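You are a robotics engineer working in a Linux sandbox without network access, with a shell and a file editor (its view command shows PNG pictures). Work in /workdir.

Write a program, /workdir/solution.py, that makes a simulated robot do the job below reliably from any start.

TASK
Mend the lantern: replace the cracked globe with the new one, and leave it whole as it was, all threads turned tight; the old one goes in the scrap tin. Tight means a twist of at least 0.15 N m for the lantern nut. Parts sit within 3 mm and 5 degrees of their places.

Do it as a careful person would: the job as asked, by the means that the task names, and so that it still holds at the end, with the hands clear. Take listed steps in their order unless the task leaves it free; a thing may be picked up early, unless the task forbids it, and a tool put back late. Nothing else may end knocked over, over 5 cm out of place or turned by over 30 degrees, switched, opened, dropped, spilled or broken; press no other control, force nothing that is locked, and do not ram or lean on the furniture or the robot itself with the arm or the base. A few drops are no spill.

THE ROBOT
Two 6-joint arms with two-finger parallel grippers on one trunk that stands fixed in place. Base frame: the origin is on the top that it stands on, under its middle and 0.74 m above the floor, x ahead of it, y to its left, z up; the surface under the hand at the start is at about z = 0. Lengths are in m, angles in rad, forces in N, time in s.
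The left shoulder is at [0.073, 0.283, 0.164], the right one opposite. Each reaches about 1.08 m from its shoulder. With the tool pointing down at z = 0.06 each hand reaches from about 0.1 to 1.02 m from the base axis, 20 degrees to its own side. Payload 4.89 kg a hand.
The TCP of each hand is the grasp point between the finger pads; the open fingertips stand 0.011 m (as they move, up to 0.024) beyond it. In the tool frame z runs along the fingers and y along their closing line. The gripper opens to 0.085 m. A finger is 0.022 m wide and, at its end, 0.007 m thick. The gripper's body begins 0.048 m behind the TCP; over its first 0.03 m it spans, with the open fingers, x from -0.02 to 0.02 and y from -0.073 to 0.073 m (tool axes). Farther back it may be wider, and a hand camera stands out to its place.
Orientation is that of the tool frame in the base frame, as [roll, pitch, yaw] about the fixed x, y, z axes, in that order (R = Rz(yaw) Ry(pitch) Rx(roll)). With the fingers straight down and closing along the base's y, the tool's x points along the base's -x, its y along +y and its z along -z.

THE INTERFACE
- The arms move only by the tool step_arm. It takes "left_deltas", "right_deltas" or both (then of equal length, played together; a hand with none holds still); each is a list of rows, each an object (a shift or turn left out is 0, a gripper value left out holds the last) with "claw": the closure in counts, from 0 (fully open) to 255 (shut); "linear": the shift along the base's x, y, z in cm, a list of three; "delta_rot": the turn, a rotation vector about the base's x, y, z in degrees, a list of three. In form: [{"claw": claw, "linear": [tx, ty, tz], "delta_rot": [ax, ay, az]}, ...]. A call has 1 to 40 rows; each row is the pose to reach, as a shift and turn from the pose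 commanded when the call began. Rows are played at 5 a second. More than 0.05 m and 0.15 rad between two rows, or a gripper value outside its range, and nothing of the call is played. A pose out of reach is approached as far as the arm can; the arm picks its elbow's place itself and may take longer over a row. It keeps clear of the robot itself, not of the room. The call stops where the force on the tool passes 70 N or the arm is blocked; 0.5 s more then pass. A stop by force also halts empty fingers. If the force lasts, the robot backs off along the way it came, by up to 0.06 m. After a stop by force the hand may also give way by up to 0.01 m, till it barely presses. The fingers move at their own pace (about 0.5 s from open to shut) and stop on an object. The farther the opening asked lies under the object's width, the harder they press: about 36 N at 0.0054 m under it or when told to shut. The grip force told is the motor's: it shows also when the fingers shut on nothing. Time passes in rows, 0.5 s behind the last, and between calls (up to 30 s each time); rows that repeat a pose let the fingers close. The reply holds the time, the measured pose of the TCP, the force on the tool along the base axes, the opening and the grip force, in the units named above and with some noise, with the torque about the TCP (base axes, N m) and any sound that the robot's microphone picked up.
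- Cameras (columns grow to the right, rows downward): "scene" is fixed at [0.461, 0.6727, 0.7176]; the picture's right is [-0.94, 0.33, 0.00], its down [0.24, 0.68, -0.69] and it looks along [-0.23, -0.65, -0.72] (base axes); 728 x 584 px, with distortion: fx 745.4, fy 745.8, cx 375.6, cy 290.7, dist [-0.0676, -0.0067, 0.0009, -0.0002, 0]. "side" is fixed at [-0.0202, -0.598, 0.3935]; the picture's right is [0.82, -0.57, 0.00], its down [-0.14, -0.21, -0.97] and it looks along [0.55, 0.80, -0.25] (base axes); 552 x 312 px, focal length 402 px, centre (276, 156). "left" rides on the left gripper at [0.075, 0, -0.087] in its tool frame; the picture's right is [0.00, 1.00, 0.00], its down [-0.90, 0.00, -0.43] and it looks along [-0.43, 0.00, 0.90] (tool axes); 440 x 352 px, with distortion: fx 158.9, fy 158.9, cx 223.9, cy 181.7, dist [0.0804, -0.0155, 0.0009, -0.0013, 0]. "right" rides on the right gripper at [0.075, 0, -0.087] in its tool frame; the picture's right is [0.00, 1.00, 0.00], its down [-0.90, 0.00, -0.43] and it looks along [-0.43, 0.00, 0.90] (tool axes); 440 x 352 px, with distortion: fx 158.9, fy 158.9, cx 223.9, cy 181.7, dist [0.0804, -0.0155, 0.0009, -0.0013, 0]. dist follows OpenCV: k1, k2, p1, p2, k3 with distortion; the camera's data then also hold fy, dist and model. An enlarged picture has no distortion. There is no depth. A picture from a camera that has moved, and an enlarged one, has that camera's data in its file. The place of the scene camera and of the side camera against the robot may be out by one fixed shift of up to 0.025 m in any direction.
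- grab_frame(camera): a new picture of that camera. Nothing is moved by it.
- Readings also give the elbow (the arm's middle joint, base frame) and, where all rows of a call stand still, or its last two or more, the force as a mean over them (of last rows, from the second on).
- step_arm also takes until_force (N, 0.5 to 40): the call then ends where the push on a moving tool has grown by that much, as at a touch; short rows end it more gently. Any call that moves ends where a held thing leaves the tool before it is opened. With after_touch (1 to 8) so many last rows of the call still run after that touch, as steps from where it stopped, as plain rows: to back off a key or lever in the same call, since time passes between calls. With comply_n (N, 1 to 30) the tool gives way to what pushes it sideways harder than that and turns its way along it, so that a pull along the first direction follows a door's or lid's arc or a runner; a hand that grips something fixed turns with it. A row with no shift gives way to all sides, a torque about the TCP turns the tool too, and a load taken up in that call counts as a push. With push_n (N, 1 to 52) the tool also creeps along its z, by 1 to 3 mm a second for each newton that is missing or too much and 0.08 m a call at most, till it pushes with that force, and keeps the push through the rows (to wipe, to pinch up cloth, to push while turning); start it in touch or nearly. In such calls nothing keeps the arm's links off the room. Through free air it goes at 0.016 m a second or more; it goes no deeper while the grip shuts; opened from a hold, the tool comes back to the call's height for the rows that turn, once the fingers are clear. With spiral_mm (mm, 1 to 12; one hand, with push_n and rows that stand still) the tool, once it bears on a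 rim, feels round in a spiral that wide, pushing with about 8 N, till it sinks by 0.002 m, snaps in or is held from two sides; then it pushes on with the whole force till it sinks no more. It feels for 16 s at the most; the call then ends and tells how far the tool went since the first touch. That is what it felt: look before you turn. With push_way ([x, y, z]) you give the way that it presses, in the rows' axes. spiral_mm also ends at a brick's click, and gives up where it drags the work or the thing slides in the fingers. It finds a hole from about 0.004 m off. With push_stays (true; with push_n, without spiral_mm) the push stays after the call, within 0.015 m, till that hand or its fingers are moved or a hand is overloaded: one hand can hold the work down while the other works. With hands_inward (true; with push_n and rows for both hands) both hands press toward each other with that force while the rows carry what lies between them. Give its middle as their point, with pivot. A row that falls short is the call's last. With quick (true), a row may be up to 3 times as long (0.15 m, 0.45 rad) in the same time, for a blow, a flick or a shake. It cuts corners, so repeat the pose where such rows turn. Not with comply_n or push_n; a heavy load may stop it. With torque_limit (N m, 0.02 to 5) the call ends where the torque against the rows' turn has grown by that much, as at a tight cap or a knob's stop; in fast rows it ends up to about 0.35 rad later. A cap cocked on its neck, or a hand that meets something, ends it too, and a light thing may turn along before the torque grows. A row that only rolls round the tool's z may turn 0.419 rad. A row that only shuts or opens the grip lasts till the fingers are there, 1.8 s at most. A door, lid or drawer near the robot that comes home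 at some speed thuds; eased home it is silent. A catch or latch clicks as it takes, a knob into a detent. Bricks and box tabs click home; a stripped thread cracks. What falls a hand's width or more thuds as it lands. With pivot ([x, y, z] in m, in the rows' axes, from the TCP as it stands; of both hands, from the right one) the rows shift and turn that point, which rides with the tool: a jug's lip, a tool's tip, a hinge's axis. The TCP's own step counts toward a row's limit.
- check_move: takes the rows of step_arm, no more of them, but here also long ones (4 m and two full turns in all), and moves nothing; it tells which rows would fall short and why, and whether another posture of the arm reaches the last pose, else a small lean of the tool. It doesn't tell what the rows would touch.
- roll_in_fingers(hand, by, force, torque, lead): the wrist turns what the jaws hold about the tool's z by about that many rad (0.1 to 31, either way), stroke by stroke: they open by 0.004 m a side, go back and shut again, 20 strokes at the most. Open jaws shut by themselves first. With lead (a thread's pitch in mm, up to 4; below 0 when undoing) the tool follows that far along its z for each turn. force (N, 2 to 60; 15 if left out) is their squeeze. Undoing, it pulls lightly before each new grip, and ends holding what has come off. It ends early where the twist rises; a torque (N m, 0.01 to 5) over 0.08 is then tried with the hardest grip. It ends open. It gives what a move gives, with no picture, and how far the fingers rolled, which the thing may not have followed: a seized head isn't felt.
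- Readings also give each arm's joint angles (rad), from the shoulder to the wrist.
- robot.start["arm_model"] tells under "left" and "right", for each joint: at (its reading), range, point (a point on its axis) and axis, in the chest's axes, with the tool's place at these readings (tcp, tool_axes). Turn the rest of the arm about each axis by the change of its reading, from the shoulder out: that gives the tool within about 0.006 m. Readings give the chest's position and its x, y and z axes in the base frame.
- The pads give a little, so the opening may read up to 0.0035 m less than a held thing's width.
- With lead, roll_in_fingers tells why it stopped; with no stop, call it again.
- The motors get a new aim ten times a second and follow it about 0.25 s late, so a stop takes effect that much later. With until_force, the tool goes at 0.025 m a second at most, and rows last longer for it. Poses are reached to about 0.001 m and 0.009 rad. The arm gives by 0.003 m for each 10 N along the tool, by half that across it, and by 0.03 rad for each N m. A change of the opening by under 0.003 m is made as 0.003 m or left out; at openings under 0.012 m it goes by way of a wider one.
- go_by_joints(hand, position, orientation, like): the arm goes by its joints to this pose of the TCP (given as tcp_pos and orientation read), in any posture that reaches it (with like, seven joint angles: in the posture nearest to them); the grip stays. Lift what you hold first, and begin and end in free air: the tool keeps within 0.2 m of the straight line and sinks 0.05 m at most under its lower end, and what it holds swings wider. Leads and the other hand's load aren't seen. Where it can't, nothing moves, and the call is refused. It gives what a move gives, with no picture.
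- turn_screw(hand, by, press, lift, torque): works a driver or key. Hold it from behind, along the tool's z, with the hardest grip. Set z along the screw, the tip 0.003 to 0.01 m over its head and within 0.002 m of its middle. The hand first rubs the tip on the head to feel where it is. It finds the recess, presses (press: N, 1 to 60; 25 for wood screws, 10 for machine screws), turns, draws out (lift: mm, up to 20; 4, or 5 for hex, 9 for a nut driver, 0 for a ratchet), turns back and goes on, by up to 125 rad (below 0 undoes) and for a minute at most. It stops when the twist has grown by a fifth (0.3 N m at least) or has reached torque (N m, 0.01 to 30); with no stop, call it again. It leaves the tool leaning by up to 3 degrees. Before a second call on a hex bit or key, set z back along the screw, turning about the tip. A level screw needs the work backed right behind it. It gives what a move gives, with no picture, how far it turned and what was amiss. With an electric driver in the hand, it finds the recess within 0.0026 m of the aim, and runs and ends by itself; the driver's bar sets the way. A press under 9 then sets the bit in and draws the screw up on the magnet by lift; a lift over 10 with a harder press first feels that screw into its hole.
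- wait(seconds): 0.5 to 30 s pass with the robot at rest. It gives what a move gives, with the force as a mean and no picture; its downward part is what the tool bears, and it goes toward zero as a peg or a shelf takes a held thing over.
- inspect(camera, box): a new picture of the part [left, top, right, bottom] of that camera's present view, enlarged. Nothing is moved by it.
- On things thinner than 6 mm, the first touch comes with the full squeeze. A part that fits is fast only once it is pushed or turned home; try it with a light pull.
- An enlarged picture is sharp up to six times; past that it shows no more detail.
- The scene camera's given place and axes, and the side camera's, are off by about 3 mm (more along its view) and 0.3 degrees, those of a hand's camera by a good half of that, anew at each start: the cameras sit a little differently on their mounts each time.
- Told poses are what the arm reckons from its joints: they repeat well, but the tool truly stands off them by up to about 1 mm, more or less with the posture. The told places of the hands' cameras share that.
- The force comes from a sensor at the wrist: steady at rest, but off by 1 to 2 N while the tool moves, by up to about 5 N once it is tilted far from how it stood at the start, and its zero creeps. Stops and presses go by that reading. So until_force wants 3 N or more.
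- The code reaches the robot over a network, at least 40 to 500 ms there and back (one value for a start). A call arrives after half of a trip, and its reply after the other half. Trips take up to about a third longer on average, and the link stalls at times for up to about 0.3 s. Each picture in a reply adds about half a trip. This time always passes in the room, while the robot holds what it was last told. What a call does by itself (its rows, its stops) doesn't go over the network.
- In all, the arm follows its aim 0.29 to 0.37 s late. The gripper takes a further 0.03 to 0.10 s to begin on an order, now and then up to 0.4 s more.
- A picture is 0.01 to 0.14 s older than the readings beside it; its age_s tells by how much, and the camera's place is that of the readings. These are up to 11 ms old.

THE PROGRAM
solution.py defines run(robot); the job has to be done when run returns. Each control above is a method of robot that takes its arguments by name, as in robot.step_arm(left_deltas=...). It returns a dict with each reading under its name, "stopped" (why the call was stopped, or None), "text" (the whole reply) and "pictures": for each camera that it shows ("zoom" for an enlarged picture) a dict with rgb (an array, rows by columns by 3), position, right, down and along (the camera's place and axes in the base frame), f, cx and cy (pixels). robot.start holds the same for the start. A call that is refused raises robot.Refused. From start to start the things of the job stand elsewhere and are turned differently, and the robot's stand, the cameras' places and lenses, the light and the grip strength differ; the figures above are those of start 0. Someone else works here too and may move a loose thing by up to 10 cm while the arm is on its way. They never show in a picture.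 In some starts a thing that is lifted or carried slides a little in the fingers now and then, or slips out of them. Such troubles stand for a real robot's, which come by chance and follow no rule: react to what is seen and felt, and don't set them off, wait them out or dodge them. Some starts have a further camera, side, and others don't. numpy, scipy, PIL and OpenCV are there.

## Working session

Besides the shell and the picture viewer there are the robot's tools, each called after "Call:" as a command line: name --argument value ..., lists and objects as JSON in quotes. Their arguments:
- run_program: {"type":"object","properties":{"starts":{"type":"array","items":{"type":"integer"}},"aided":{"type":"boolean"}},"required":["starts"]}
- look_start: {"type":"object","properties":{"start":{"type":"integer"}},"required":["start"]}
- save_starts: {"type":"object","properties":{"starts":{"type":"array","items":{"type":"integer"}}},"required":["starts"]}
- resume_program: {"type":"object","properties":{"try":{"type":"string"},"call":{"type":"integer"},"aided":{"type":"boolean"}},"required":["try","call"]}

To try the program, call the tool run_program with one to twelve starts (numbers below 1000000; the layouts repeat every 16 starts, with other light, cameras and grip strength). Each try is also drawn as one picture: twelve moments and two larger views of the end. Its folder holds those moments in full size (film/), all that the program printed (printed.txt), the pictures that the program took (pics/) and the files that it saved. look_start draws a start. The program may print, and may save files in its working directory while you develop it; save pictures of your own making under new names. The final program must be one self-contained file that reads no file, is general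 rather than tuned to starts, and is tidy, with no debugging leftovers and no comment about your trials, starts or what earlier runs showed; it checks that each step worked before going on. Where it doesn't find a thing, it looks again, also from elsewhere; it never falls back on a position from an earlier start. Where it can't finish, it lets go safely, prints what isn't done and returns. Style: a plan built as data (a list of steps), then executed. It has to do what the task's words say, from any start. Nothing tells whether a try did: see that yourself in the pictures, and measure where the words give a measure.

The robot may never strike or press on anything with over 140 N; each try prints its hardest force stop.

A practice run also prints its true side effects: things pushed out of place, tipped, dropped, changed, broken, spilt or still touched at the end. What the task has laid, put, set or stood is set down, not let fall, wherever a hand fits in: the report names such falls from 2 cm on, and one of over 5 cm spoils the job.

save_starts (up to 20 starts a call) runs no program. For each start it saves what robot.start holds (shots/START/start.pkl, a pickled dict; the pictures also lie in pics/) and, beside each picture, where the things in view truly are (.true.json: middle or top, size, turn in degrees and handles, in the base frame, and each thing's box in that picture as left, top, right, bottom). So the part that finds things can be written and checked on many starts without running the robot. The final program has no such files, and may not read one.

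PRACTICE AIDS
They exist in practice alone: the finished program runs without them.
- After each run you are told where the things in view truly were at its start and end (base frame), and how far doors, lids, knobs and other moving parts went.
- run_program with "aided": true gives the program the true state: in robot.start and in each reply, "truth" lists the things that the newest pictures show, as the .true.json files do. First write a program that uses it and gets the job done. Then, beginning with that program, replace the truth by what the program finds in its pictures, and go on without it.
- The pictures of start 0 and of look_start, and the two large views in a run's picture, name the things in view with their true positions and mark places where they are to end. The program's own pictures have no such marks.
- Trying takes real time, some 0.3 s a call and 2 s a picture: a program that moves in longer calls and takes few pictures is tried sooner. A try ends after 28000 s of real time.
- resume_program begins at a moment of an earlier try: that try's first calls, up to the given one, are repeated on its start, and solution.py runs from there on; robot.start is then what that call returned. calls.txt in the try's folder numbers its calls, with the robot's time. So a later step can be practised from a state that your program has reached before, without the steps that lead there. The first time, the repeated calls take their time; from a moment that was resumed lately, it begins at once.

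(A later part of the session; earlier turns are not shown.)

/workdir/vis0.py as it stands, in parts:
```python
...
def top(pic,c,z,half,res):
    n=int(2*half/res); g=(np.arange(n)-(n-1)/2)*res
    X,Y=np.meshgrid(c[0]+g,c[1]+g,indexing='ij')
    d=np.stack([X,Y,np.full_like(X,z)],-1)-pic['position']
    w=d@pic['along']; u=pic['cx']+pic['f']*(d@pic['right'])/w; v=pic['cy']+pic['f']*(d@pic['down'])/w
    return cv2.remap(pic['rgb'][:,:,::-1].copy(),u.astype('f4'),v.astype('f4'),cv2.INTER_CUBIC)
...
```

View /workdir/pics/m.png

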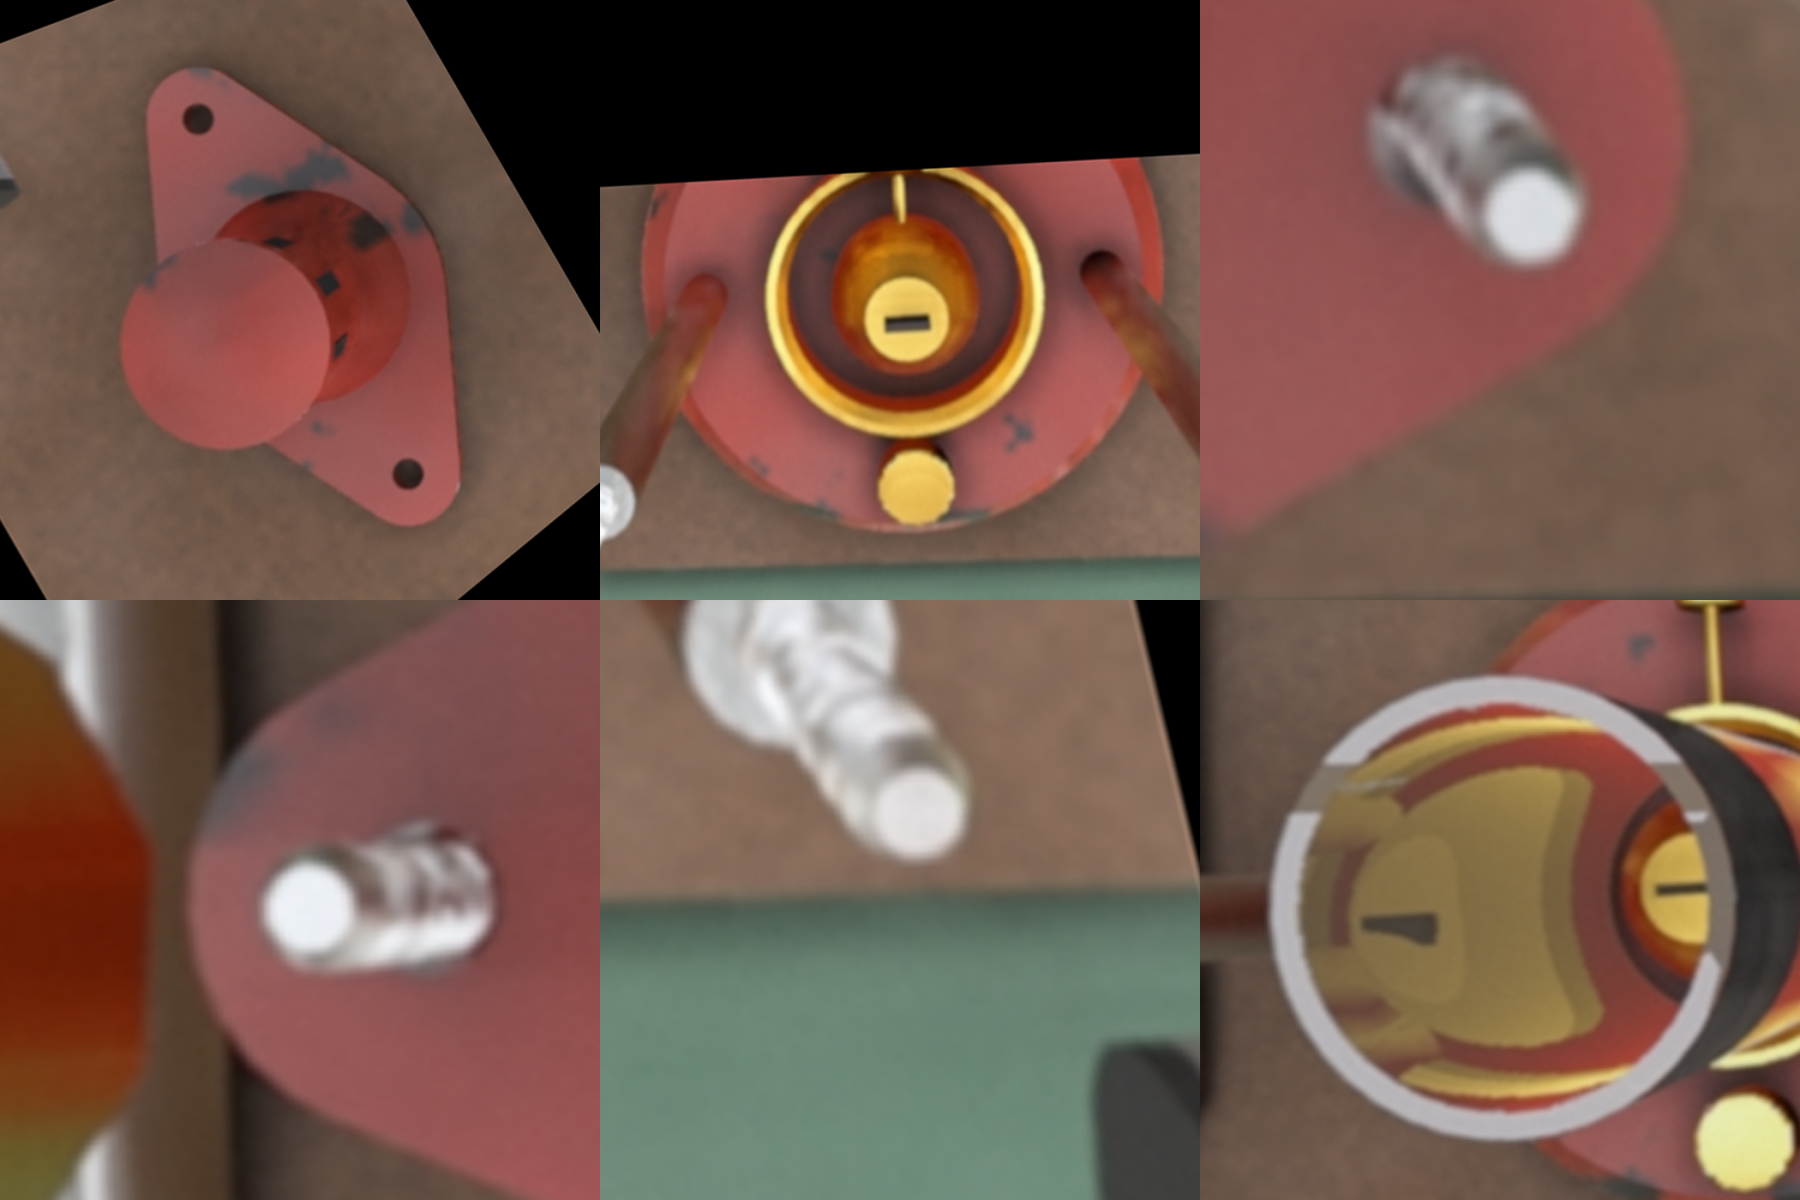

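```bash
mkdir -p /workdir/src; cd /workdir; cat > src/b_vision.py <<'E'
# ---------------------------------------------------------------- geometry

UP = np.array([0.0, 0.0, 1.0])


def spin(yaw):
    """The turn by yaw degrees about the vertical."""
    return Rotation.from_euler("z", yaw, degrees=True)


def heading(vector):
    return float(np.degrees(np.arctan2(vector[1], vector[0])))


def wrap(angle, period=360.0):
    return (angle + period / 2) % period - period / 2


def at_height(point, z):
    return np.array([point[0], point[1], z])


def flat_distance(a, b):
    return float(np.hypot(a[0] - b[0], a[1] - b[1]))


@dataclass
class Pose:
    """A frame: where its origin is and how it is turned."""
    position: np.ndarray
    rotation: Rotation

    def apply(self, points):
        return self.rotation.apply(points) + self.position

    def __mul__(self, other):
        return Pose(self.apply(other.position), self.rotation * other.rotation)

    def inverse(self):
        return Pose(-self.rotation.inv().apply(self.position), self.rotation.inv())

    @property
    def yaw(self):
        return heading(self.rotation.apply([1.0, 0.0, 0.0]))

    @property
    def tilt(self):
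        return float(np.degrees(np.arccos(np.clip(self.rotation.apply(UP)[2], -1, 1))))


def upright(position, yaw=0.0):
    return Pose(np.array(position, float), spin(yaw))


def circle(radius, z, count, x=0.0, first=0.0, last=360.0):
    """Points along a level circle or arc, as rows of point and tangent."""
    angle = np.radians(first + (last - first) * (np.arange(count) + 0.5) / count)
    cos, sin = np.cos(angle), np.sin(angle)
    return np.column_stack([x + radius * cos, radius * sin, np.full(count, z), -sin, cos, np.zeros(count)])


def line(start, end, count):
    """Points along a straight edge, as rows of point and tangent."""
    start, end = np.array(start, float), np.array(end, float)
    along = (np.arange(count)[:, None] + 0.5) / count
    tangent = (end - start) / np.linalg.norm(end - start)
    return np.hstack([start + along * (end - start), np.tile(tangent, (count, 1))])


# ---------------------------------------------------------------- seeing

class View:
    """An undistorted picture and the place of the camera that took it."""

    def __init__(self, picture, mount_error):
        self.picture = picture
        self.f, self.centre = picture["f"], np.array([picture["cx"], picture["cy"]])
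        self.colour = cv2.GaussianBlur(picture["rgb"].astype(np.float32), (0, 0), 0.9)
        gx = cv2.Sobel(self.colour, -1, 1, 0, scale=0.125)
        gy = cv2.Sobel(self.colour, -1, 0, 1, scale=0.125)
        xx, xy, yy = (gx * gx).sum(2), (gx * gy).sum(2), (gy * gy).sum(2)
        self.direction = np.dstack([xx - yy, 2 * xy]) / (xx + yy + FAINT_EDGE ** 2)[..., None]
        self.remount(mount_error)

    def remount(self, mount_error):
        """Corrects the told place of the camera by a shift and a turn in the camera's own axes."""
        told = np.column_stack([self.picture[axis] for axis in ("right", "down", "along")])
        self.position = self.picture["position"] + told @ mount_error[:3]
        self.axes = told @ Rotation.from_rotvec(mount_error[3:]).as_matrix()

    def project(self, points):
        local = (points - self.position) @ self.axes
        return self.centre + self.f * local[..., :2] / np.maximum(local[..., 2:], 1e-3)

    def ray(self, pixels):
        flat = (np.asarray(pixels, float) - self.centre) / self.f
        return np.concatenate([flat, np.ones_like(flat[..., :1])], -1) @ self.axes.T

    def on_level(self, pixels, z):
        ray = self.ray(pixels)
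        return self.position + ray * (z - self.position[2]) / np.minimum(ray[..., 2:], -1e-3)

    def pixel_size(self, point):
        return float((point - self.position) @ self.axes[:, 2] / self.f)

    def shows(self, pixels):
        height, width = self.colour.shape[:2]
        return (pixels[..., 0] > 1) & (pixels[..., 0] < width - 2) & (pixels[..., 1] > 1) & (pixels[..., 1] < height - 2)

    @staticmethod
    def sample(image, pixels, border=cv2.BORDER_CONSTANT):
        return cv2.remap(image, np.clip(pixels, -9, 9999).astype(np.float32), None, cv2.INTER_LINEAR, borderMode=border)

    def colours(self, points):
        return self.sample(self.colour, self.project(points)[None])[0]

    def outline(self, points, tangents):
        """The pixels of edge points, and the picture's unit vectors across the edge there."""
        pixels = self.project(points)
        along = self.project(points + 1e-4 * tangents) - pixels
        along /= np.linalg.norm(along, axis=-1, keepdims=True) + 1e-9
        return pixels, np.stack([along[..., 1], -along[..., 0]], -1)

    def agreement(self, edges, rotation, positions):
        """How well the picture's edges run along the given ones, from -1 to 1, for each position."""
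        points, tangents = rotation.apply(edges[:, :3]), rotation.apply(edges[:, 3:])
        scores = []
        for batch in np.array_split(positions, len(positions) // 2000 + 1):
            pixels, across = self.outline(batch[:, None] + points, tangents)
            seen = self.sample(self.direction, pixels)
            x, y = across[..., 0], across[..., 1]
            scores.append((seen[..., 0] * (x * x - y * y) + seen[..., 1] * 2 * x * y).mean(1))
        return np.concatenate(scores)

    def edge_offsets(self, pixels, across, reach):
        """For each pixel, how far across the nearest clear edge lies, and how much to trust it."""
        steps = np.arange(-reach - 1, reach + 1.01, 0.5)
        profile = self.sample(self.colour, pixels[:, None] + steps[:, None] * across[:, None], cv2.BORDER_REPLICATE)
        slope, steps = np.linalg.norm(profile[:, 2:] - profile[:, :-2], axis=2), steps[1:-1]
        before, here, after = slope[:, :-2], slope[:, 1:-1], slope[:, 2:]
        merit = np.sqrt(here) * np.exp(-0.5 * (steps[1:-1] / reach) ** 2) * (here >= before) * (here > after)
        row, peak = np.arange(len(pixels)), merit.argmax(1)
        before, here, after = before[row, peak], here[row, peak], after[row, peak]
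        offsets = steps[1:-1][peak] + 0.25 * (after - before) / np.maximum(2 * here - before - after, 1e-6)
        found = (merit[row, peak] > 0) & self.shows(pixels)
        return np.where(found, offsets, 0.0), found * here ** 2 / (here ** 2 + FAINT_EDGE ** 2)


def fit_edges(view, edges, guess, freedom, axes=Rotation.identity(), prior=None):
    """Moves a shape from a guess till its edges lie on the picture's; returns its pose and the share that fits.

    freedom holds how far it may be from the prior pose: three shifts (m) and three turns (degrees) in the axes.
    """
    prior = prior or guess
    scale = np.array(freedom, float) * [1, 1, 1, np.pi / 180, np.pi / 180, np.pi / 180] + 1e-9

    def posed(change):
        turn = Rotation.from_rotvec(axes.apply(change[3:] * scale[3:]))
        return Pose(prior.position + axes.apply(change[:3] * scale[:3]), turn * prior.rotation)

    away = np.concatenate([axes.inv().apply(guess.position - prior.position),
                           axes.inv().apply((guess.rotation * prior.rotation.inv()).as_rotvec())])
    change = np.where(np.array(freedom) > 0, away / scale, 0.0)
    slack = max(0.6, 0.0002 / view.pixel_size(guess.position))
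    for reach in (4.0, 3.0, 3.0, 2.0, 2.0, 2.0, 2.0):
        pose = posed(change)
        pixels, across = view.outline(pose.apply(edges[:, :3]), pose.rotation.apply(edges[:, 3:]))
        offsets, trust = view.edge_offsets(pixels, across, reach + round(slack - 0.6))
        slopes = np.column_stack([((view.project(posed(change + 0.01 * unit).apply(edges[:, :3])) - pixels) * across).sum(1)
                                  for unit in np.eye(6)]) / 0.01
        step = np.zeros(6)
        for _ in range(4):
            weight = trust / (1 + ((offsets - slopes @ step) / (slack * reach / 2)) ** 2) ** 2 / slack ** 2
            step = np.linalg.solve(slopes.T @ (weight[:, None] * slopes) + np.eye(6),
                                   slopes.T @ (weight * offsets) - change)
        change = change + step
    return posed(change), float((trust * np.exp(-0.5 * ((offsets - slopes @ step) / (1.5 * slack)) ** 2)).mean())


def level_grid(centre, radius, step):
    ticks = np.arange(-radius, radius + step / 2, step)
    x, y = np.meshgrid(ticks, ticks)
    inside = np.hypot(x, y) <= radius + step / 2
    return centre + np.column_stack([x[inside], y[inside], np.zeros(inside.sum())])


def best_apart(positions, scores, count, apart):
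    """Indices of the highest scores whose positions lie apart from each other."""
    scores, chosen = scores.copy(), []
    while len(chosen) < count and scores.max() > 0:
        chosen.append(int(scores.argmax()))
        scores[np.linalg.norm(positions - positions[chosen[-1]], axis=1) < apart] = 0
    return chosen
E
cat > src/a_head.py <<'E'
from dataclasses import dataclass

import cv2
import numpy as np
from scipy.optimize import least_squares
from scipy.spatial.transform import Rotation

FAINT_EDGE = 3.0
E
cat > t_dim.py <<'E'
exec(open('src/a_head.py').read()); exec(open('src/b_vision.py').read())
import pickle
np.set_printoptions(precision=4,suppress=True,linewidth=200)
L=lambda t,r='007_start0':pickle.load(open(f'runs/{r}/pk_{t}.pkl','rb'))
NUT=np.vstack([circle(0.01425,0,60),circle(0.0032,0,20)])
def find(v,E,c,rad,yaw=0):
    P=level_grid(np.array(c),rad,v.pixel_size(np.array(c))*1.2); s=v.agreement(E,spin(yaw),P); i=s.argmax()
    p,q=fit_edges(v,E,upright(P[i],yaw),[.003,.003,0,0,0,0]); return p.position,s[i],q
nuts=[(0.346,0.052,0.163),(0.341,0.148,0.163)]
obs=[]
for t,idx in (('cal0',(0,1)),('cal1',(0,1)),('cal2',(0,1)),('cal3',(0,1)),('nut0',(0,))):
    v=View(L(t)['pic'],np.zeros(6))
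    for i in idx:
        p,s,q=find(v,NUT,nuts[i],0.008); print(t,i,p,round(s,2),round(q,2)); obs.append((v,i,v.project(p)))
def res(x):
    r=[]
    for v,i,px in obs:
        v.remount(x[:6]); r+=list((v.on_level(px,0.163+x[10])[:2]-x[6+2*i:8+2*i])/0.0001)
    return np.array(r+list(x[:3]/0.002)+list(x[3:6]/0.003)+[x[10]/0.0007])
s=least_squares(res,np.r_[np.zeros(6),nuts[0][:2],nuts[1][:2],0],x_scale=1e-3); M=s.x[:6]; print(s.x*1000,'\n',s.fun, np.linalg.norm(s.x[6:8]-s.x[8:10]))
c=(s.x[6:8]+s.x[8:10])/2; print(c)
def scan(tags,cs,rs,zs,name,run='007_start0'):
    vs=[View(L(t,run)['pic'],M) for t in tags]
    S=np.array([[np.mean([v.agreement(circle(r,z,120),spin(0),np.array([[c[0],c[1],0]]))[0] for v,c in zip(vs,cs)]) for r in rs] for z in zs])
    from scipy.ndimage import maximum_filter
    m=(S==maximum_filter(S,(15,7)))&(S>0.25)
    print(name,[(round(rs[j],4),round(zs[i],4),round(S[i,j],2)) for i,j in sorted(zip(*np.nonzero(m)),key=lambda k:-S[k])[:8]])
scan(['seat','rods','survey'][:2],[c]*2,np.arange(0.005,0.07,0.0002),np.arange(0.01,0.1,0.0005),'tank')
scan(['hood','cal0','cal1','cal3'],[c]*4,np.arange(0.012,0.04,0.0002),np.arange(0.14,0.2,0.0005),'hood')
scan(['old'],[c],np.arange(0.02,0.03,0.0001),np.arange(0.138,0.146,0.0005),'globe')
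n=s.x[6:8]
scan(['nut0','cal0','cal1'],[n]*3,np.arange(0.002,0.016,0.0001),np.arange(0.145,0.166,0.0002),'nut')
scan(['seat','rods'],[n]*2,np.arange(0.001,0.008,0.0001),np.arange(0.14,0.163,0.0002),'rod')
scan(['hood','hoodgrip','nuthand0'],[n]*3,np.arange(0.001,0.014,0.0001),np.arange(0.14,0.163,0.0002),'rod/hood')
E
python3 t_dim.py 2>&1 | sed 's/np.float64//g'
```

```text
cal0 0 [0.3459 0.0537 0.163 ] 0.94 0.89
cal0 1 [0.3402 0.1497 0.163 ] 0.94 0.9
cal1 0 [0.3466 0.0531 0.163 ] 0.92 0.9
cal1 1 [0.3409 0.1491 0.163 ] 0.95 0.88
cal2 0 [0.3465 0.0524 0.163 ] 0.91 0.92
cal2 1 [0.3408 0.1482 0.163 ] 0.92 0.84
cal3 0 [0.3455 0.0518 0.163 ] 0.93 0.89
cal3 1 [0.3396 0.1479 0.163 ] 0.94 0.86
nut0 0 [0.3466 0.0527 0.163 ] 0.92 0.9
[ -1.2229  -0.4983   0.462   -1.4811   1.377    2.1114 345.6115  52.9543 340.0548 148.6356   0.0688] 
 [-0.2633 -0.1936  0.4774 -0.4376  0.1538 -0.4536 -0.0732 -0.3036  0.7311  1.484   1.0498  0.592  -0.366  -0.879  -1.4541  0.1492 -0.2556  0.0422 -0.6115 -0.2491  0.231  -0.4937  0.459   0.7038
  0.0984] 0.09584248717033114
[0.3428 0.1008]
tank [((0.009), (0.076), (0.98)), ((0.03), (0.067), (0.93)), ((0.028), (0.0575), (0.92)), ((0.032), (0.062), (0.91)), ((0.0304), (0.0515), (0.84)), ((0.0154), (0.069), (0.84)), ((0.0178), (0.0605), (0.81)), ((0.0264), (0.042), (0.67))]
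hood [((0.019), (0.19), (0.75)), ((0.0248), (0.1475), (0.5)), ((0.0212), (0.1855), (0.31)), ((0.0304), (0.17), (0.27))]
globe [((0.0259), (0.1385), (0.78)), ((0.027), (0.1425), (0.76)), ((0.0234), (0.1425), (0.73)), ((0.0247), (0.1455), (0.73))]
nut [((0.0141), (0.163), (0.94)), ((0.0036), (0.163), (0.93)), ((0.002), (0.1598), (0.69)), ((0.0143), (0.1526), (0.35)), ((0.0121), (0.1456), (0.26)), ((0.0096), (0.1514), (0.26))]
rod [((0.0017), (0.1598), (0.79)), ((0.0055), (0.1436), (0.76)), ((0.0029), (0.1586), (0.65)), ((0.0021), (0.143), (0.54)), ((0.0047), (0.1414), (0.53)), ((0.004), (0.14), (0.45)), ((0.0018), (0.1512), (0.42)), ((0.0012), (0.1418), (0.39))]
rod/hood [((0.0018), (0.1602), (0.95)), ((0.0038), (0.1496), (0.55)), ((0.0029), (0.1472), (0.45)), ((0.0124), (0.1482), (0.4)), ((0.001), (0.1452), (0.37)), ((0.0103), (0.1526), (0.29)), ((0.0055), (0.1538), (0.29))]
```

```bash
cd /workdir && ls && cat src/a_head.py && cat src/b_vision.py && cat dev.py
```

```text
__pycache__
dev.py
mont.py
pics
runs
shots
solution.py
src
start0
t_dim.py
truth.py
vis0.py
from dataclasses import dataclass

import cv2
import numpy as np
from scipy.optimize import least_squares
from scipy.spatial.transform import Rotation

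FAINT_EDGE = 3.0
# ---------------------------------------------------------------- geometry

UP = np.array([0.0, 0.0, 1.0])


def spin(yaw):
    """The turn by yaw degrees about the vertical."""
    return Rotation.from_euler("z", yaw, degrees=True)


def heading(vector):
    return float(np.degrees(np.arctan2(vector[1], vector[0])))


def wrap(angle, period=360.0):
    return (angle + period / 2) % period - period / 2


def at_height(point, z):
    return np.array([point[0], point[1], z])


def flat_distance(a, b):
    return float(np.hypot(a[0] - b[0], a[1] - b[1]))


@dataclass
class Pose:
    """A frame: where its origin is and how it is turned."""
    position: np.ndarray
    rotation: Rotation

    def apply(self, points):
        return self.rotation.apply(points) + self.position

    def __mul__(self, other):
        return Pose(self.apply(other.position), self.rotation * other.rotation)

    def inverse(self):
        return Pose(-self.rotation.inv().apply(self.position), self.rotation.inv())

    @property
    def yaw(self):
        return heading(self.rotation.apply([1.0, 0.0, 0.0]))

    @property
    def tilt(self):
        return float(np.degrees(np.arccos(np.clip(self.rotation.apply(UP)[2], -1, 1))))


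def upright(position, yaw=0.0):
    return Pose(np.array(position, float), spin(yaw))


def circle(radius, z, count, x=0.0, first=0.0, last=360.0):
    """Points along a level circle or arc, as rows of point and tangent."""
    angle = np.radians(first + (last - first) * (np.arange(count) + 0.5) / count)
    cos, sin = np.cos(angle), np.sin(angle)
    return np.column_stack([x + radius * cos, radius * sin, np.full(count, z), -sin, cos, np.zeros(count)])


def line(start, end, count):
    """Points along a straight edge, as rows of point and tangent."""
    start, end = np.array(start, float), np.array(end, float)
    along = (np.arange(count)[:, None] + 0.5) / count
    tangent = (end - start) / np.linalg.norm(end - start)
    return np.hstack([start + along * (end - start), np.tile(tangent, (count, 1))])


# ---------------------------------------------------------------- seeing

class View:
    """An undistorted picture and the place of the camera that took it."""

    def __init__(self, picture, mount_error):
        self.picture = picture
        self.f, self.centre = picture["f"], np.array([picture["cx"], picture["cy"]])
        self.colour = cv2.GaussianBlur(picture["rgb"].astype(np.float32), (0, 0), 0.9)
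        gx = cv2.Sobel(self.colour, -1, 1, 0, scale=0.125)
        gy = cv2.Sobel(self.colour, -1, 0, 1, scale=0.125)
        xx, xy, yy = (gx * gx).sum(2), (gx * gy).sum(2), (gy * gy).sum(2)
        self.direction = np.dstack([xx - yy, 2 * xy]) / (xx + yy + FAINT_EDGE ** 2)[..., None]
        self.remount(mount_error)

    def remount(self, mount_error):
        """Corrects the told place of the camera by a shift and a turn in the camera's own axes."""
        told = np.column_stack([self.picture[axis] for axis in ("right", "down", "along")])
        self.position = self.picture["position"] + told @ mount_error[:3]
        self.axes = told @ Rotation.from_rotvec(mount_error[3:]).as_matrix()

    def project(self, points):
        local = (points - self.position) @ self.axes
        return self.centre + self.f * local[..., :2] / np.maximum(local[..., 2:], 1e-3)

    def ray(self, pixels):
        flat = (np.asarray(pixels, float) - self.centre) / self.f
        return np.concatenate([flat, np.ones_like(flat[..., :1])], -1) @ self.axes.T

    def on_level(self, pixels, z):
        ray = self.ray(pixels)
        return self.position + ray * (z - self.position[2]) / np.minimum(ray[..., 2:], -1e-3)

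    def pixel_size(self, point):
        return float((point - self.position) @ self.axes[:, 2] / self.f)

    def shows(self, pixels):
        height, width = self.colour.shape[:2]
        return (pixels[..., 0] > 1) & (pixels[..., 0] < width - 2) & (pixels[..., 1] > 1) & (pixels[..., 1] < height - 2)

    @staticmethod
    def sample(image, pixels, border=cv2.BORDER_CONSTANT):
        return cv2.remap(image, np.clip(pixels, -9, 9999).astype(np.float32), None, cv2.INTER_LINEAR, borderMode=border)

    def colours(self, points):
        return self.sample(self.colour, self.project(points)[None])[0]

    def outline(self, points, tangents):
        """The pixels of edge points, and the picture's unit vectors across the edge there."""
        pixels = self.project(points)
        along = self.project(points + 1e-4 * tangents) - pixels
        along /= np.linalg.norm(along, axis=-1, keepdims=True) + 1e-9
        return pixels, np.stack([along[..., 1], -along[..., 0]], -1)

    def agreement(self, edges, rotation, positions):
        """How well the picture's edges run along the given ones, from -1 to 1, for each position."""
        points, tangents = rotation.apply(edges[:, :3]), rotation.apply(edges[:, 3:])
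        scores = []
        for batch in np.array_split(positions, len(positions) // 2000 + 1):
            pixels, across = self.outline(batch[:, None] + points, tangents)
            seen = self.sample(self.direction, pixels)
            x, y = across[..., 0], across[..., 1]
            scores.append((seen[..., 0] * (x * x - y * y) + seen[..., 1] * 2 * x * y).mean(1))
        return np.concatenate(scores)

    def edge_offsets(self, pixels, across, reach):
        """For each pixel, how far across the nearest clear edge lies, and how much to trust it."""
        steps = np.arange(-reach - 1, reach + 1.01, 0.5)
        profile = self.sample(self.colour, pixels[:, None] + steps[:, None] * across[:, None], cv2.BORDER_REPLICATE)
        slope, steps = np.linalg.norm(profile[:, 2:] - profile[:, :-2], axis=2), steps[1:-1]
        before, here, after = slope[:, :-2], slope[:, 1:-1], slope[:, 2:]
        merit = np.sqrt(here) * np.exp(-0.5 * (steps[1:-1] / reach) ** 2) * (here >= before) * (here > after)
        row, peak = np.arange(len(pixels)), merit.argmax(1)
        before, here, after = before[row, peak], here[row, peak], after[row, peak]
        offsets = steps[1:-1][peak] + 0.25 * (after - before) / np.maximum(2 * here - before - after, 1e-6)
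        found = (merit[row, peak] > 0) & self.shows(pixels)
        return np.where(found, offsets, 0.0), found * here ** 2 / (here ** 2 + FAINT_EDGE ** 2)


def fit_edges(view, edges, guess, freedom, axes=Rotation.identity(), prior=None):
    """Moves a shape from a guess till its edges lie on the picture's; returns its pose and the share that fits.

    freedom holds how far it may be from the prior pose: three shifts (m) and three turns (degrees) in the axes.
    """
    prior = prior or guess
    scale = np.array(freedom, float) * [1, 1, 1, np.pi / 180, np.pi / 180, np.pi / 180] + 1e-9

    def posed(change):
        turn = Rotation.from_rotvec(axes.apply(change[3:] * scale[3:]))
        return Pose(prior.position + axes.apply(change[:3] * scale[:3]), turn * prior.rotation)

    away = np.concatenate([axes.inv().apply(guess.position - prior.position),
                           axes.inv().apply((guess.rotation * prior.rotation.inv()).as_rotvec())])
    change = np.where(np.array(freedom) > 0, away / scale, 0.0)
    slack = max(0.6, 0.0002 / view.pixel_size(guess.position))
    for reach in (4.0, 3.0, 3.0, 2.0, 2.0, 2.0, 2.0):
        pose = posed(change)
        pixels, across = view.outline(pose.apply(edges[:, :3]), pose.rotation.apply(edges[:, 3:]))
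        offsets, trust = view.edge_offsets(pixels, across, reach + round(slack - 0.6))
        slopes = np.column_stack([((view.project(posed(change + 0.01 * unit).apply(edges[:, :3])) - pixels) * across).sum(1)
                                  for unit in np.eye(6)]) / 0.01
        step = np.zeros(6)
        for _ in range(4):
            weight = trust / (1 + ((offsets - slopes @ step) / (slack * reach / 2)) ** 2) ** 2 / slack ** 2
            step = np.linalg.solve(slopes.T @ (weight[:, None] * slopes) + np.eye(6),
                                   slopes.T @ (weight * offsets) - change)
        change = change + step
    return posed(change), float((trust * np.exp(-0.5 * ((offsets - slopes @ step) / (1.5 * slack)) ** 2)).mean())


def level_grid(centre, radius, step):
    ticks = np.arange(-radius, radius + step / 2, step)
    x, y = np.meshgrid(ticks, ticks)
    inside = np.hypot(x, y) <= radius + step / 2
    return centre + np.column_stack([x[inside], y[inside], np.zeros(inside.sum())])


def best_apart(positions, scores, count, apart):
    """Indices of the highest scores whose positions lie apart from each other."""
    scores, chosen = scores.copy(), []
    while len(chosen) < count and scores.max() > 0:
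        chosen.append(int(scores.argmax()))
        scores[np.linalg.norm(positions - positions[chosen[-1]], axis=1) < apart] = 0
    return chosen
import numpy as np, cv2, pickle
from scipy.spatial.transform import Rotation as Rot
np.set_printoptions(precision=4, suppress=True, linewidth=200)
def down(yaw):
    return Rot.from_euler('z', yaw, degrees=True) * Rot.from_euler('xyz', [np.pi, 0, np.pi])
def claw(w): return int(round(np.clip(255*(1-w/0.085),0,255)))
class A:
    def __init__(s, robot):
        s.r = robot; s.last = robot.start
    def pose(s, h):
        return np.array(s.last[h + '_tcp_pos']), Rot.from_euler('xyz', s.last[h + '_orientation'])
    def yaw(s,h):
        return np.degrees((s.pose(h)[1]*down(0).inv()).as_euler('xyz')[2])
    def show(s,h,tag=''):
        l=s.last
        print(f"{tag} t={l['t']} p={l[h+'_tcp_pos']} yaw={s.yaw(h):.1f} F={l[h+'_wrist_force']} M={l[h+'_moment']} w={l[h+'_grip_width']} g={l[h+'_gripper_force']} stop={str(l['stopped'])[:75]}")
        extra=[x for x in l['text'].split('\n') if not x.startswith(('left','right','chest','t:'))]
        if extra and not l["stopped"]: print('    >>',extra)
    def move(s, h, p=None, R=None, cl=None, step=0.04, settle=1, **kw):
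        p0, R0 = s.pose(h)
        d = np.zeros(3) if p is None else np.array(p) - p0
        rv = np.zeros(3) if R is None else (R * R0.inv()).as_rotvec()
        n = int(max(1, np.ceil(np.linalg.norm(d) / step), np.ceil(np.linalg.norm(rv) / 0.13)))
        rows = [dict(linear=list(d * 100 * k / n), delta_rot=list(np.degrees(rv) * k / n)) for k in list(range(1, n + 1))+[n]*settle]
        if cl is not None:
            for r in rows: r['claw'] = cl
        s.last = s.r.step_arm(**{h + '_deltas': rows}, **kw)
        s.show(h,'move')
        return s.last
    def rows(s,h,rows,**kw):
        s.last = s.r.step_arm(**{h + '_deltas': rows}, **kw); s.show(h,'rows'); return s.last
    def call(s,name,h,**kw):
        s.last=getattr(s.r,name)(**kw); s.show(h,name); return s.last
    def zoom(s,cam,p,half):
        c=s.r.start['pictures'][cam] if cam in('scene','side') else None
        d=np.array(p)-c['position']; z=d@c['along']
        u=c['cx']+c['f']*(d@c['right'])/z; v=c['cy']+c['f']*(d@c['down'])/z
        H,W=c['rgb'].shape[:2]
        hv=half*c['f']/z; hu=hv*W/H
        r=s.r.inspect(camera=cam,box=[int(max(0,u-hu)),int(max(0,v-hv)),int(min(W,u+hu)),int(min(H,v+hv))])
        return r
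def tr(r,names=('lantern nut','lantern tank','lantern hood','globe','cracked globe')):
    for t in r.get('truth',[]):
        if t['name'] in names and 'centre' in t: print('      T',t['name'],t['centre'],t['yaw'],t['tilt'],t['foot_top_z'])

class B(A):
    """one hand with a tracked commanded pose"""
    def __init__(s,robot,h='left'):
        super().__init__(robot); s.last=robot.wait(seconds=0.5); s.h=h; s.sync(); s.quiet=False
    def sync(s): s.p,s.R=s.pose(s.h)
    def cyaw(s): return np.degrees((s.R*down(0).inv()).as_euler('xyz')[2])
    def play(s,rows,tag='',**kw):
        s.last=s.r.step_arm(**{s.h+'_deltas':rows},**kw)
        if s.last['stopped']: s.sync()
        else:
            s.p=s.p+np.array(rows[-1].get('linear',[0,0,0]))/100
            s.R=Rot.from_rotvec(rows[-1].get('delta_rot',[0,0,0]),degrees=True)*s.R
        if tag or s.last['stopped']: s.show(s.h,tag)
        return s.last
    def go(s,p=None,yaw=None,cl=None,step=0.04,settle=1,tag='',z=None,**kw):
        p=s.p.copy() if p is None else np.array(p,float)
        if z is not None: p=np.array([p[0],p[1],z])
        d=p-s.p
        y0=s.cyaw(); y1=y0 if yaw is None else yaw
        n=int(max(1,np.ceil(np.linalg.norm(d)/step),np.ceil(abs(y1-y0)/8)))
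        rows=[dict(linear=list(d*100*k/n),delta_rot=list((down(y0+(y1-y0)*k/n)*s.R.inv()).as_rotvec(degrees=True))) for k in list(range(1,n+1))+[n]*settle]
        if cl is not None:
            for r in rows: r['claw']=cl
        return s.play(rows,tag,**kw)
    def grip(s,w,tag=''):
        return s.play([dict(claw=claw(w))]*2,tag)
    def look(s,pt,half,tag=''):
        p,R=s.pose(s.h); c=p+R.apply([0.075,0,-0.087])
        d=R.inv().apply(np.array(pt)-c); z=d@[-0.43,0,0.903]
        x=d[1]/z; y=(d@[-0.903,0,-0.43])/z; k=1+0.08*(x*x+y*y)
        cam=s.r.start['pictures'].get(s.h,dict(f=158.9,cx=223.9,cy=181.7)) if 'pictures' in s.r.start else dict(f=158.9,cx=223.9,cy=181.7)
        u=cam['cx']+cam['f']*x*k; v=cam['cy']+cam['f']*y*k
        hv=max(30,half*cam['f']/z); hu=hv*1.25
        r=s.r.inspect(camera=s.h,box=[int(max(0,u-hu)),int(max(0,v-hv)),int(min(440,u+hu)),int(min(352,v+hv))])
        if tag:
            pickle.dump(dict(pic=r['pictures']['zoom'],truth=r.get('truth'),p=p,rpy=s.last[s.h+'_orientation'],w=s.last[s.h+'_grip_width']),open(f'pk_{tag}.pkl','wb'))
        return r
    def strokes(s,n,ang,dz=0,C=0.024,O=0.037,**kw):
        rows=[]; m=int(np.ceil(abs(ang)/23.9))
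        for j in range(n):
            L=[0,0,dz*100*j]
            rows+=[dict(claw=claw(C),linear=L)]+[dict(linear=L,delta_rot=[0,0,ang*k/m]) for k in range(1,m+1)]+[dict(claw=claw(O),linear=L,delta_rot=[0,0,ang])]+[dict(linear=L,delta_rot=[0,0,ang*k/m]) for k in range(m-1,-1,-1)]
        return s.play(rows,**kw)
SIDE=pickle.load(open('/workdir/shots/0/start.pkl','rb'))['pictures']
def fixed(robot,cam,p,half):
    c=SIDE[cam]; d=np.array(p)-c['position']; z=d@c['along']
    u=c['cx']+c['f']*(d@c['right'])/z; v=c['cy']+c['f']*(d@c['down'])/z
    H,W=c['rgb'].shape[:2]; hv=half*c['f']/z; hu=hv*W/H
    return robot.inspect(camera=cam,box=[int(max(0,u-hu)),int(max(0,v-hv)),int(min(W,u+hu)),int(min(H,v+hv))])
```

```bash
cd /workdir && cat t_dim.py && cat vis0.py && cat mont.py && cat truth.py && ls runs && ls runs/007_start0 && cat solution.py
```

```text
exec(open('src/a_head.py').read()); exec(open('src/b_vision.py').read())
import pickle
np.set_printoptions(precision=4,suppress=True,linewidth=200)
L=lambda t,r='007_start0':pickle.load(open(f'runs/{r}/pk_{t}.pkl','rb'))
NUT=np.vstack([circle(0.01425,0,60),circle(0.0032,0,20)])
def find(v,E,c,rad,yaw=0):
    P=level_grid(np.array(c),rad,v.pixel_size(np.array(c))*1.2); s=v.agreement(E,spin(yaw),P); i=s.argmax()
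    p,q=fit_edges(v,E,upright(P[i],yaw),[.003,.003,0,0,0,0]); return p.position,s[i],q
nuts=[(0.346,0.052,0.163),(0.341,0.148,0.163)]
obs=[]
for t,idx in (('cal0',(0,1)),('cal1',(0,1)),('cal2',(0,1)),('cal3',(0,1)),('nut0',(0,))):
    v=View(L(t)['pic'],np.zeros(6))
    for i in idx:
        p,s,q=find(v,NUT,nuts[i],0.008); print(t,i,p,round(s,2),round(q,2)); obs.append((v,i,v.project(p)))
def res(x):
    r=[]
    for v,i,px in obs:
        v.remount(x[:6]); r+=list((v.on_level(px,0.163+x[10])[:2]-x[6+2*i:8+2*i])/0.0001)
    return np.array(r+list(x[:3]/0.002)+list(x[3:6]/0.003)+[x[10]/0.0007])
s=least_squares(res,np.r_[np.zeros(6),nuts[0][:2],nuts[1][:2],0],x_scale=1e-3); M=s.x[:6]; print(s.x*1000,'\n',s.fun, np.linalg.norm(s.x[6:8]-s.x[8:10]))
c=(s.x[6:8]+s.x[8:10])/2; print(c)
def scan(tags,cs,rs,zs,name,run='007_start0'):
    vs=[View(L(t,run)['pic'],M) for t in tags]
    S=np.array([[np.mean([v.agreement(circle(r,z,120),spin(0),np.array([[c[0],c[1],0]]))[0] for v,c in zip(vs,cs)]) for r in rs] for z in zs])
    from scipy.ndimage import maximum_filter
    m=(S==maximum_filter(S,(15,7)))&(S>0.25)
    print(name,[(round(rs[j],4),round(zs[i],4),round(S[i,j],2)) for i,j in sorted(zip(*np.nonzero(m)),key=lambda k:-S[k])[:8]])
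scan(['seat','rods','survey'][:2],[c]*2,np.arange(0.005,0.07,0.0002),np.arange(0.01,0.1,0.0005),'tank')
scan(['hood','cal0','cal1','cal3'],[c]*4,np.arange(0.012,0.04,0.0002),np.arange(0.14,0.2,0.0005),'hood')
scan(['old'],[c],np.arange(0.02,0.03,0.0001),np.arange(0.138,0.146,0.0005),'globe')
n=s.x[6:8]
scan(['nut0','cal0','cal1'],[n]*3,np.arange(0.002,0.016,0.0001),np.arange(0.145,0.166,0.0002),'nut')
scan(['seat','rods'],[n]*2,np.arange(0.001,0.008,0.0001),np.arange(0.14,0.163,0.0002),'rod')
scan(['hood','hoodgrip','nuthand0'],[n]*3,np.arange(0.001,0.014,0.0001),np.arange(0.14,0.163,0.0002),'rod/hood')
import numpy as np, cv2, pickle
from scipy.spatial.transform import Rotation as Rot
def top(pic,c,z,half,res):
    n=int(2*half/res); g=(np.arange(n)-(n-1)/2)*res
    X,Y=np.meshgrid(c[0]+g,c[1]+g,indexing='ij')
    d=np.stack([X,Y,np.full_like(X,z)],-1)-pic['position']
    w=d@pic['along']; u=pic['cx']+pic['f']*(d@pic['right'])/w; v=pic['cy']+pic['f']*(d@pic['down'])/w
    return cv2.remap(pic['rgb'][:,:,::-1].copy(),u.astype('f4'),v.astype('f4'),cv2.INTER_CUBIC)
L=lambda t,r='007_start0':pickle.load(open(f'runs/{r}/pk_{t}.pkl','rb'))
import cv2, numpy as np, sys, os
def mont(files,out,cols=3,w=520,h=416):
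    ims=[]
    for f in files:
        im=cv2.imread(f) if isinstance(f,str) else f
        s=min(w/im.shape[1],h/im.shape[0])
        im=cv2.resize(im,None,fx=s,fy=s,interpolation=cv2.INTER_CUBIC if s>1 else cv2.INTER_AREA)
        c=np.zeros((h,w,3),np.uint8); c[:im.shape[0],:im.shape[1]]=im[:h,:w]
        if isinstance(f,str): cv2.putText(c,os.path.basename(f)[:-4],(4,16),0,0.55,(0,255,255),1)
        ims.append(c)
    while len(ims)%cols: ims.append(np.zeros((h,w,3),np.uint8))
    cv2.imwrite(out,np.vstack([np.hstack(ims[i:i+cols]) for i in range(0,len(ims),cols)]))
if __name__=='__main__':
    cols=int(sys.argv[1]); w=int(sys.argv[2])
    mont(sys.argv[3:],'pics/m.png',cols,w,int(w*0.8))
import json,glob,sys
def truth(i):
    out={}
    for f in sorted(glob.glob(f'shots/{i}/pics/*.true.json')):
        for t in json.load(open(f))['things']:
            if 'centre' not in t: continue
            k=(t['name'],tuple(t['centre']))
            out[k]=t
    return list(out.values())
if __name__=='__main__':
  for i in sys.argv[1:]:
    print('--',i)
    for t in sorted(truth(i),key=lambda t:t['name']):
        if 'size' in t: print('  ',t['name'],t['centre'],t['size'],t['yaw'],t['foot_top_z'])
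002_start0
003_start0
004_start0
005_start0
006_start0
007_start0
008_start0
009_start0
009_start1
009_start2
009_start3
009_start4
009_start5
009_start7
009_start8
calls.txt
film
film.png
pics
pk_cal0.pkl
pk_cal1.pkl
pk_cal2.pkl
pk_cal3.pkl
pk_hood.pkl
pk_hoodgrip.pkl
pk_hoodhand.pkl
pk_hoodpark.pkl
pk_nut0.pkl
pk_nut1.pkl
pk_nutgrip0.pkl
pk_nutgrip1.pkl
pk_nuthand0.pkl
pk_nuthand1.pkl
pk_nutpark0.pkl
pk_nutpark1.pkl
pk_old.pkl
pk_oldgrip.pkl
pk_oldhand.pkl
pk_rods.pkl
pk_seat.pkl
pk_survey.pkl
pk_tin.pkl
printed.txt
solution.py
import sys; sys.path.insert(0,'/workdir')
from dev import *
def run(robot):
    a = B(robot)
    T = robot.start['truth']
    g=lambda T,n:([t for t in T if t['name']==n and 'centre' in t]+[None])[0]
    tank=g(T,'lantern tank'); c=np.array(tank['centre'])
    a.move('right', [0.5, -0.45, 0.38])
    a.go([0.36,0.1,0.40]); r=a.look([0.32,0.1,0.012],0.3,'survey'); tr(r,['globe','lantern tank'])
    p=np.array(g(T,'globe')['centre'])
    for k in range(3):
        d=p-c; yaw=np.degrees(np.arctan2(-d[1],-d[0]))
        a.go(p,z=0.25,yaw=yaw,cl=0); a.go(z=0.17); r=a.look(p+[0,0,0.045],0.12,f'new{k}'); tr(r,['globe'])
        t=g(r['truth'],'globe')
        if t is None or t['tilt']>10: return
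        p=np.array(t['centre']); a.go(p,z=0.17); 
        a.go(z=0.095,step=0.015,until_force=5); a.grip(0.05)
        for z in (0.11,0.16,0.255):
            a.go(z=z,step=0.02)
            if a.last['stopped']: break
        else:
            a.go(p+[0.03,-0.1,0],z=0.255,step=0.02)
            if not a.last['stopped']: a.go(p,z=0.255,step=0.02)
        r=a.look(a.p,0.1,f'held{k}'); print('  hand',a.last['left_tcp_pos'],a.last['left_grip_width']); tr(r,['globe'])
        if a.last['left_gripper_force']>5:
            a.go(z=0.115); a.last=a.r.step_arm(left_deltas=[dict(linear=[0,0,-0.3*k]) for k in range(1,10)],until_force=4); a.sync(); a.grip(0.085); a.go(z=0.25)
        else:
            a.grip(0.085); r=robot.grab_frame(camera='scene'); tr(r,['globe']); t=g(r['truth'],'globe')
            if t: p=np.array(t['centre'])
```

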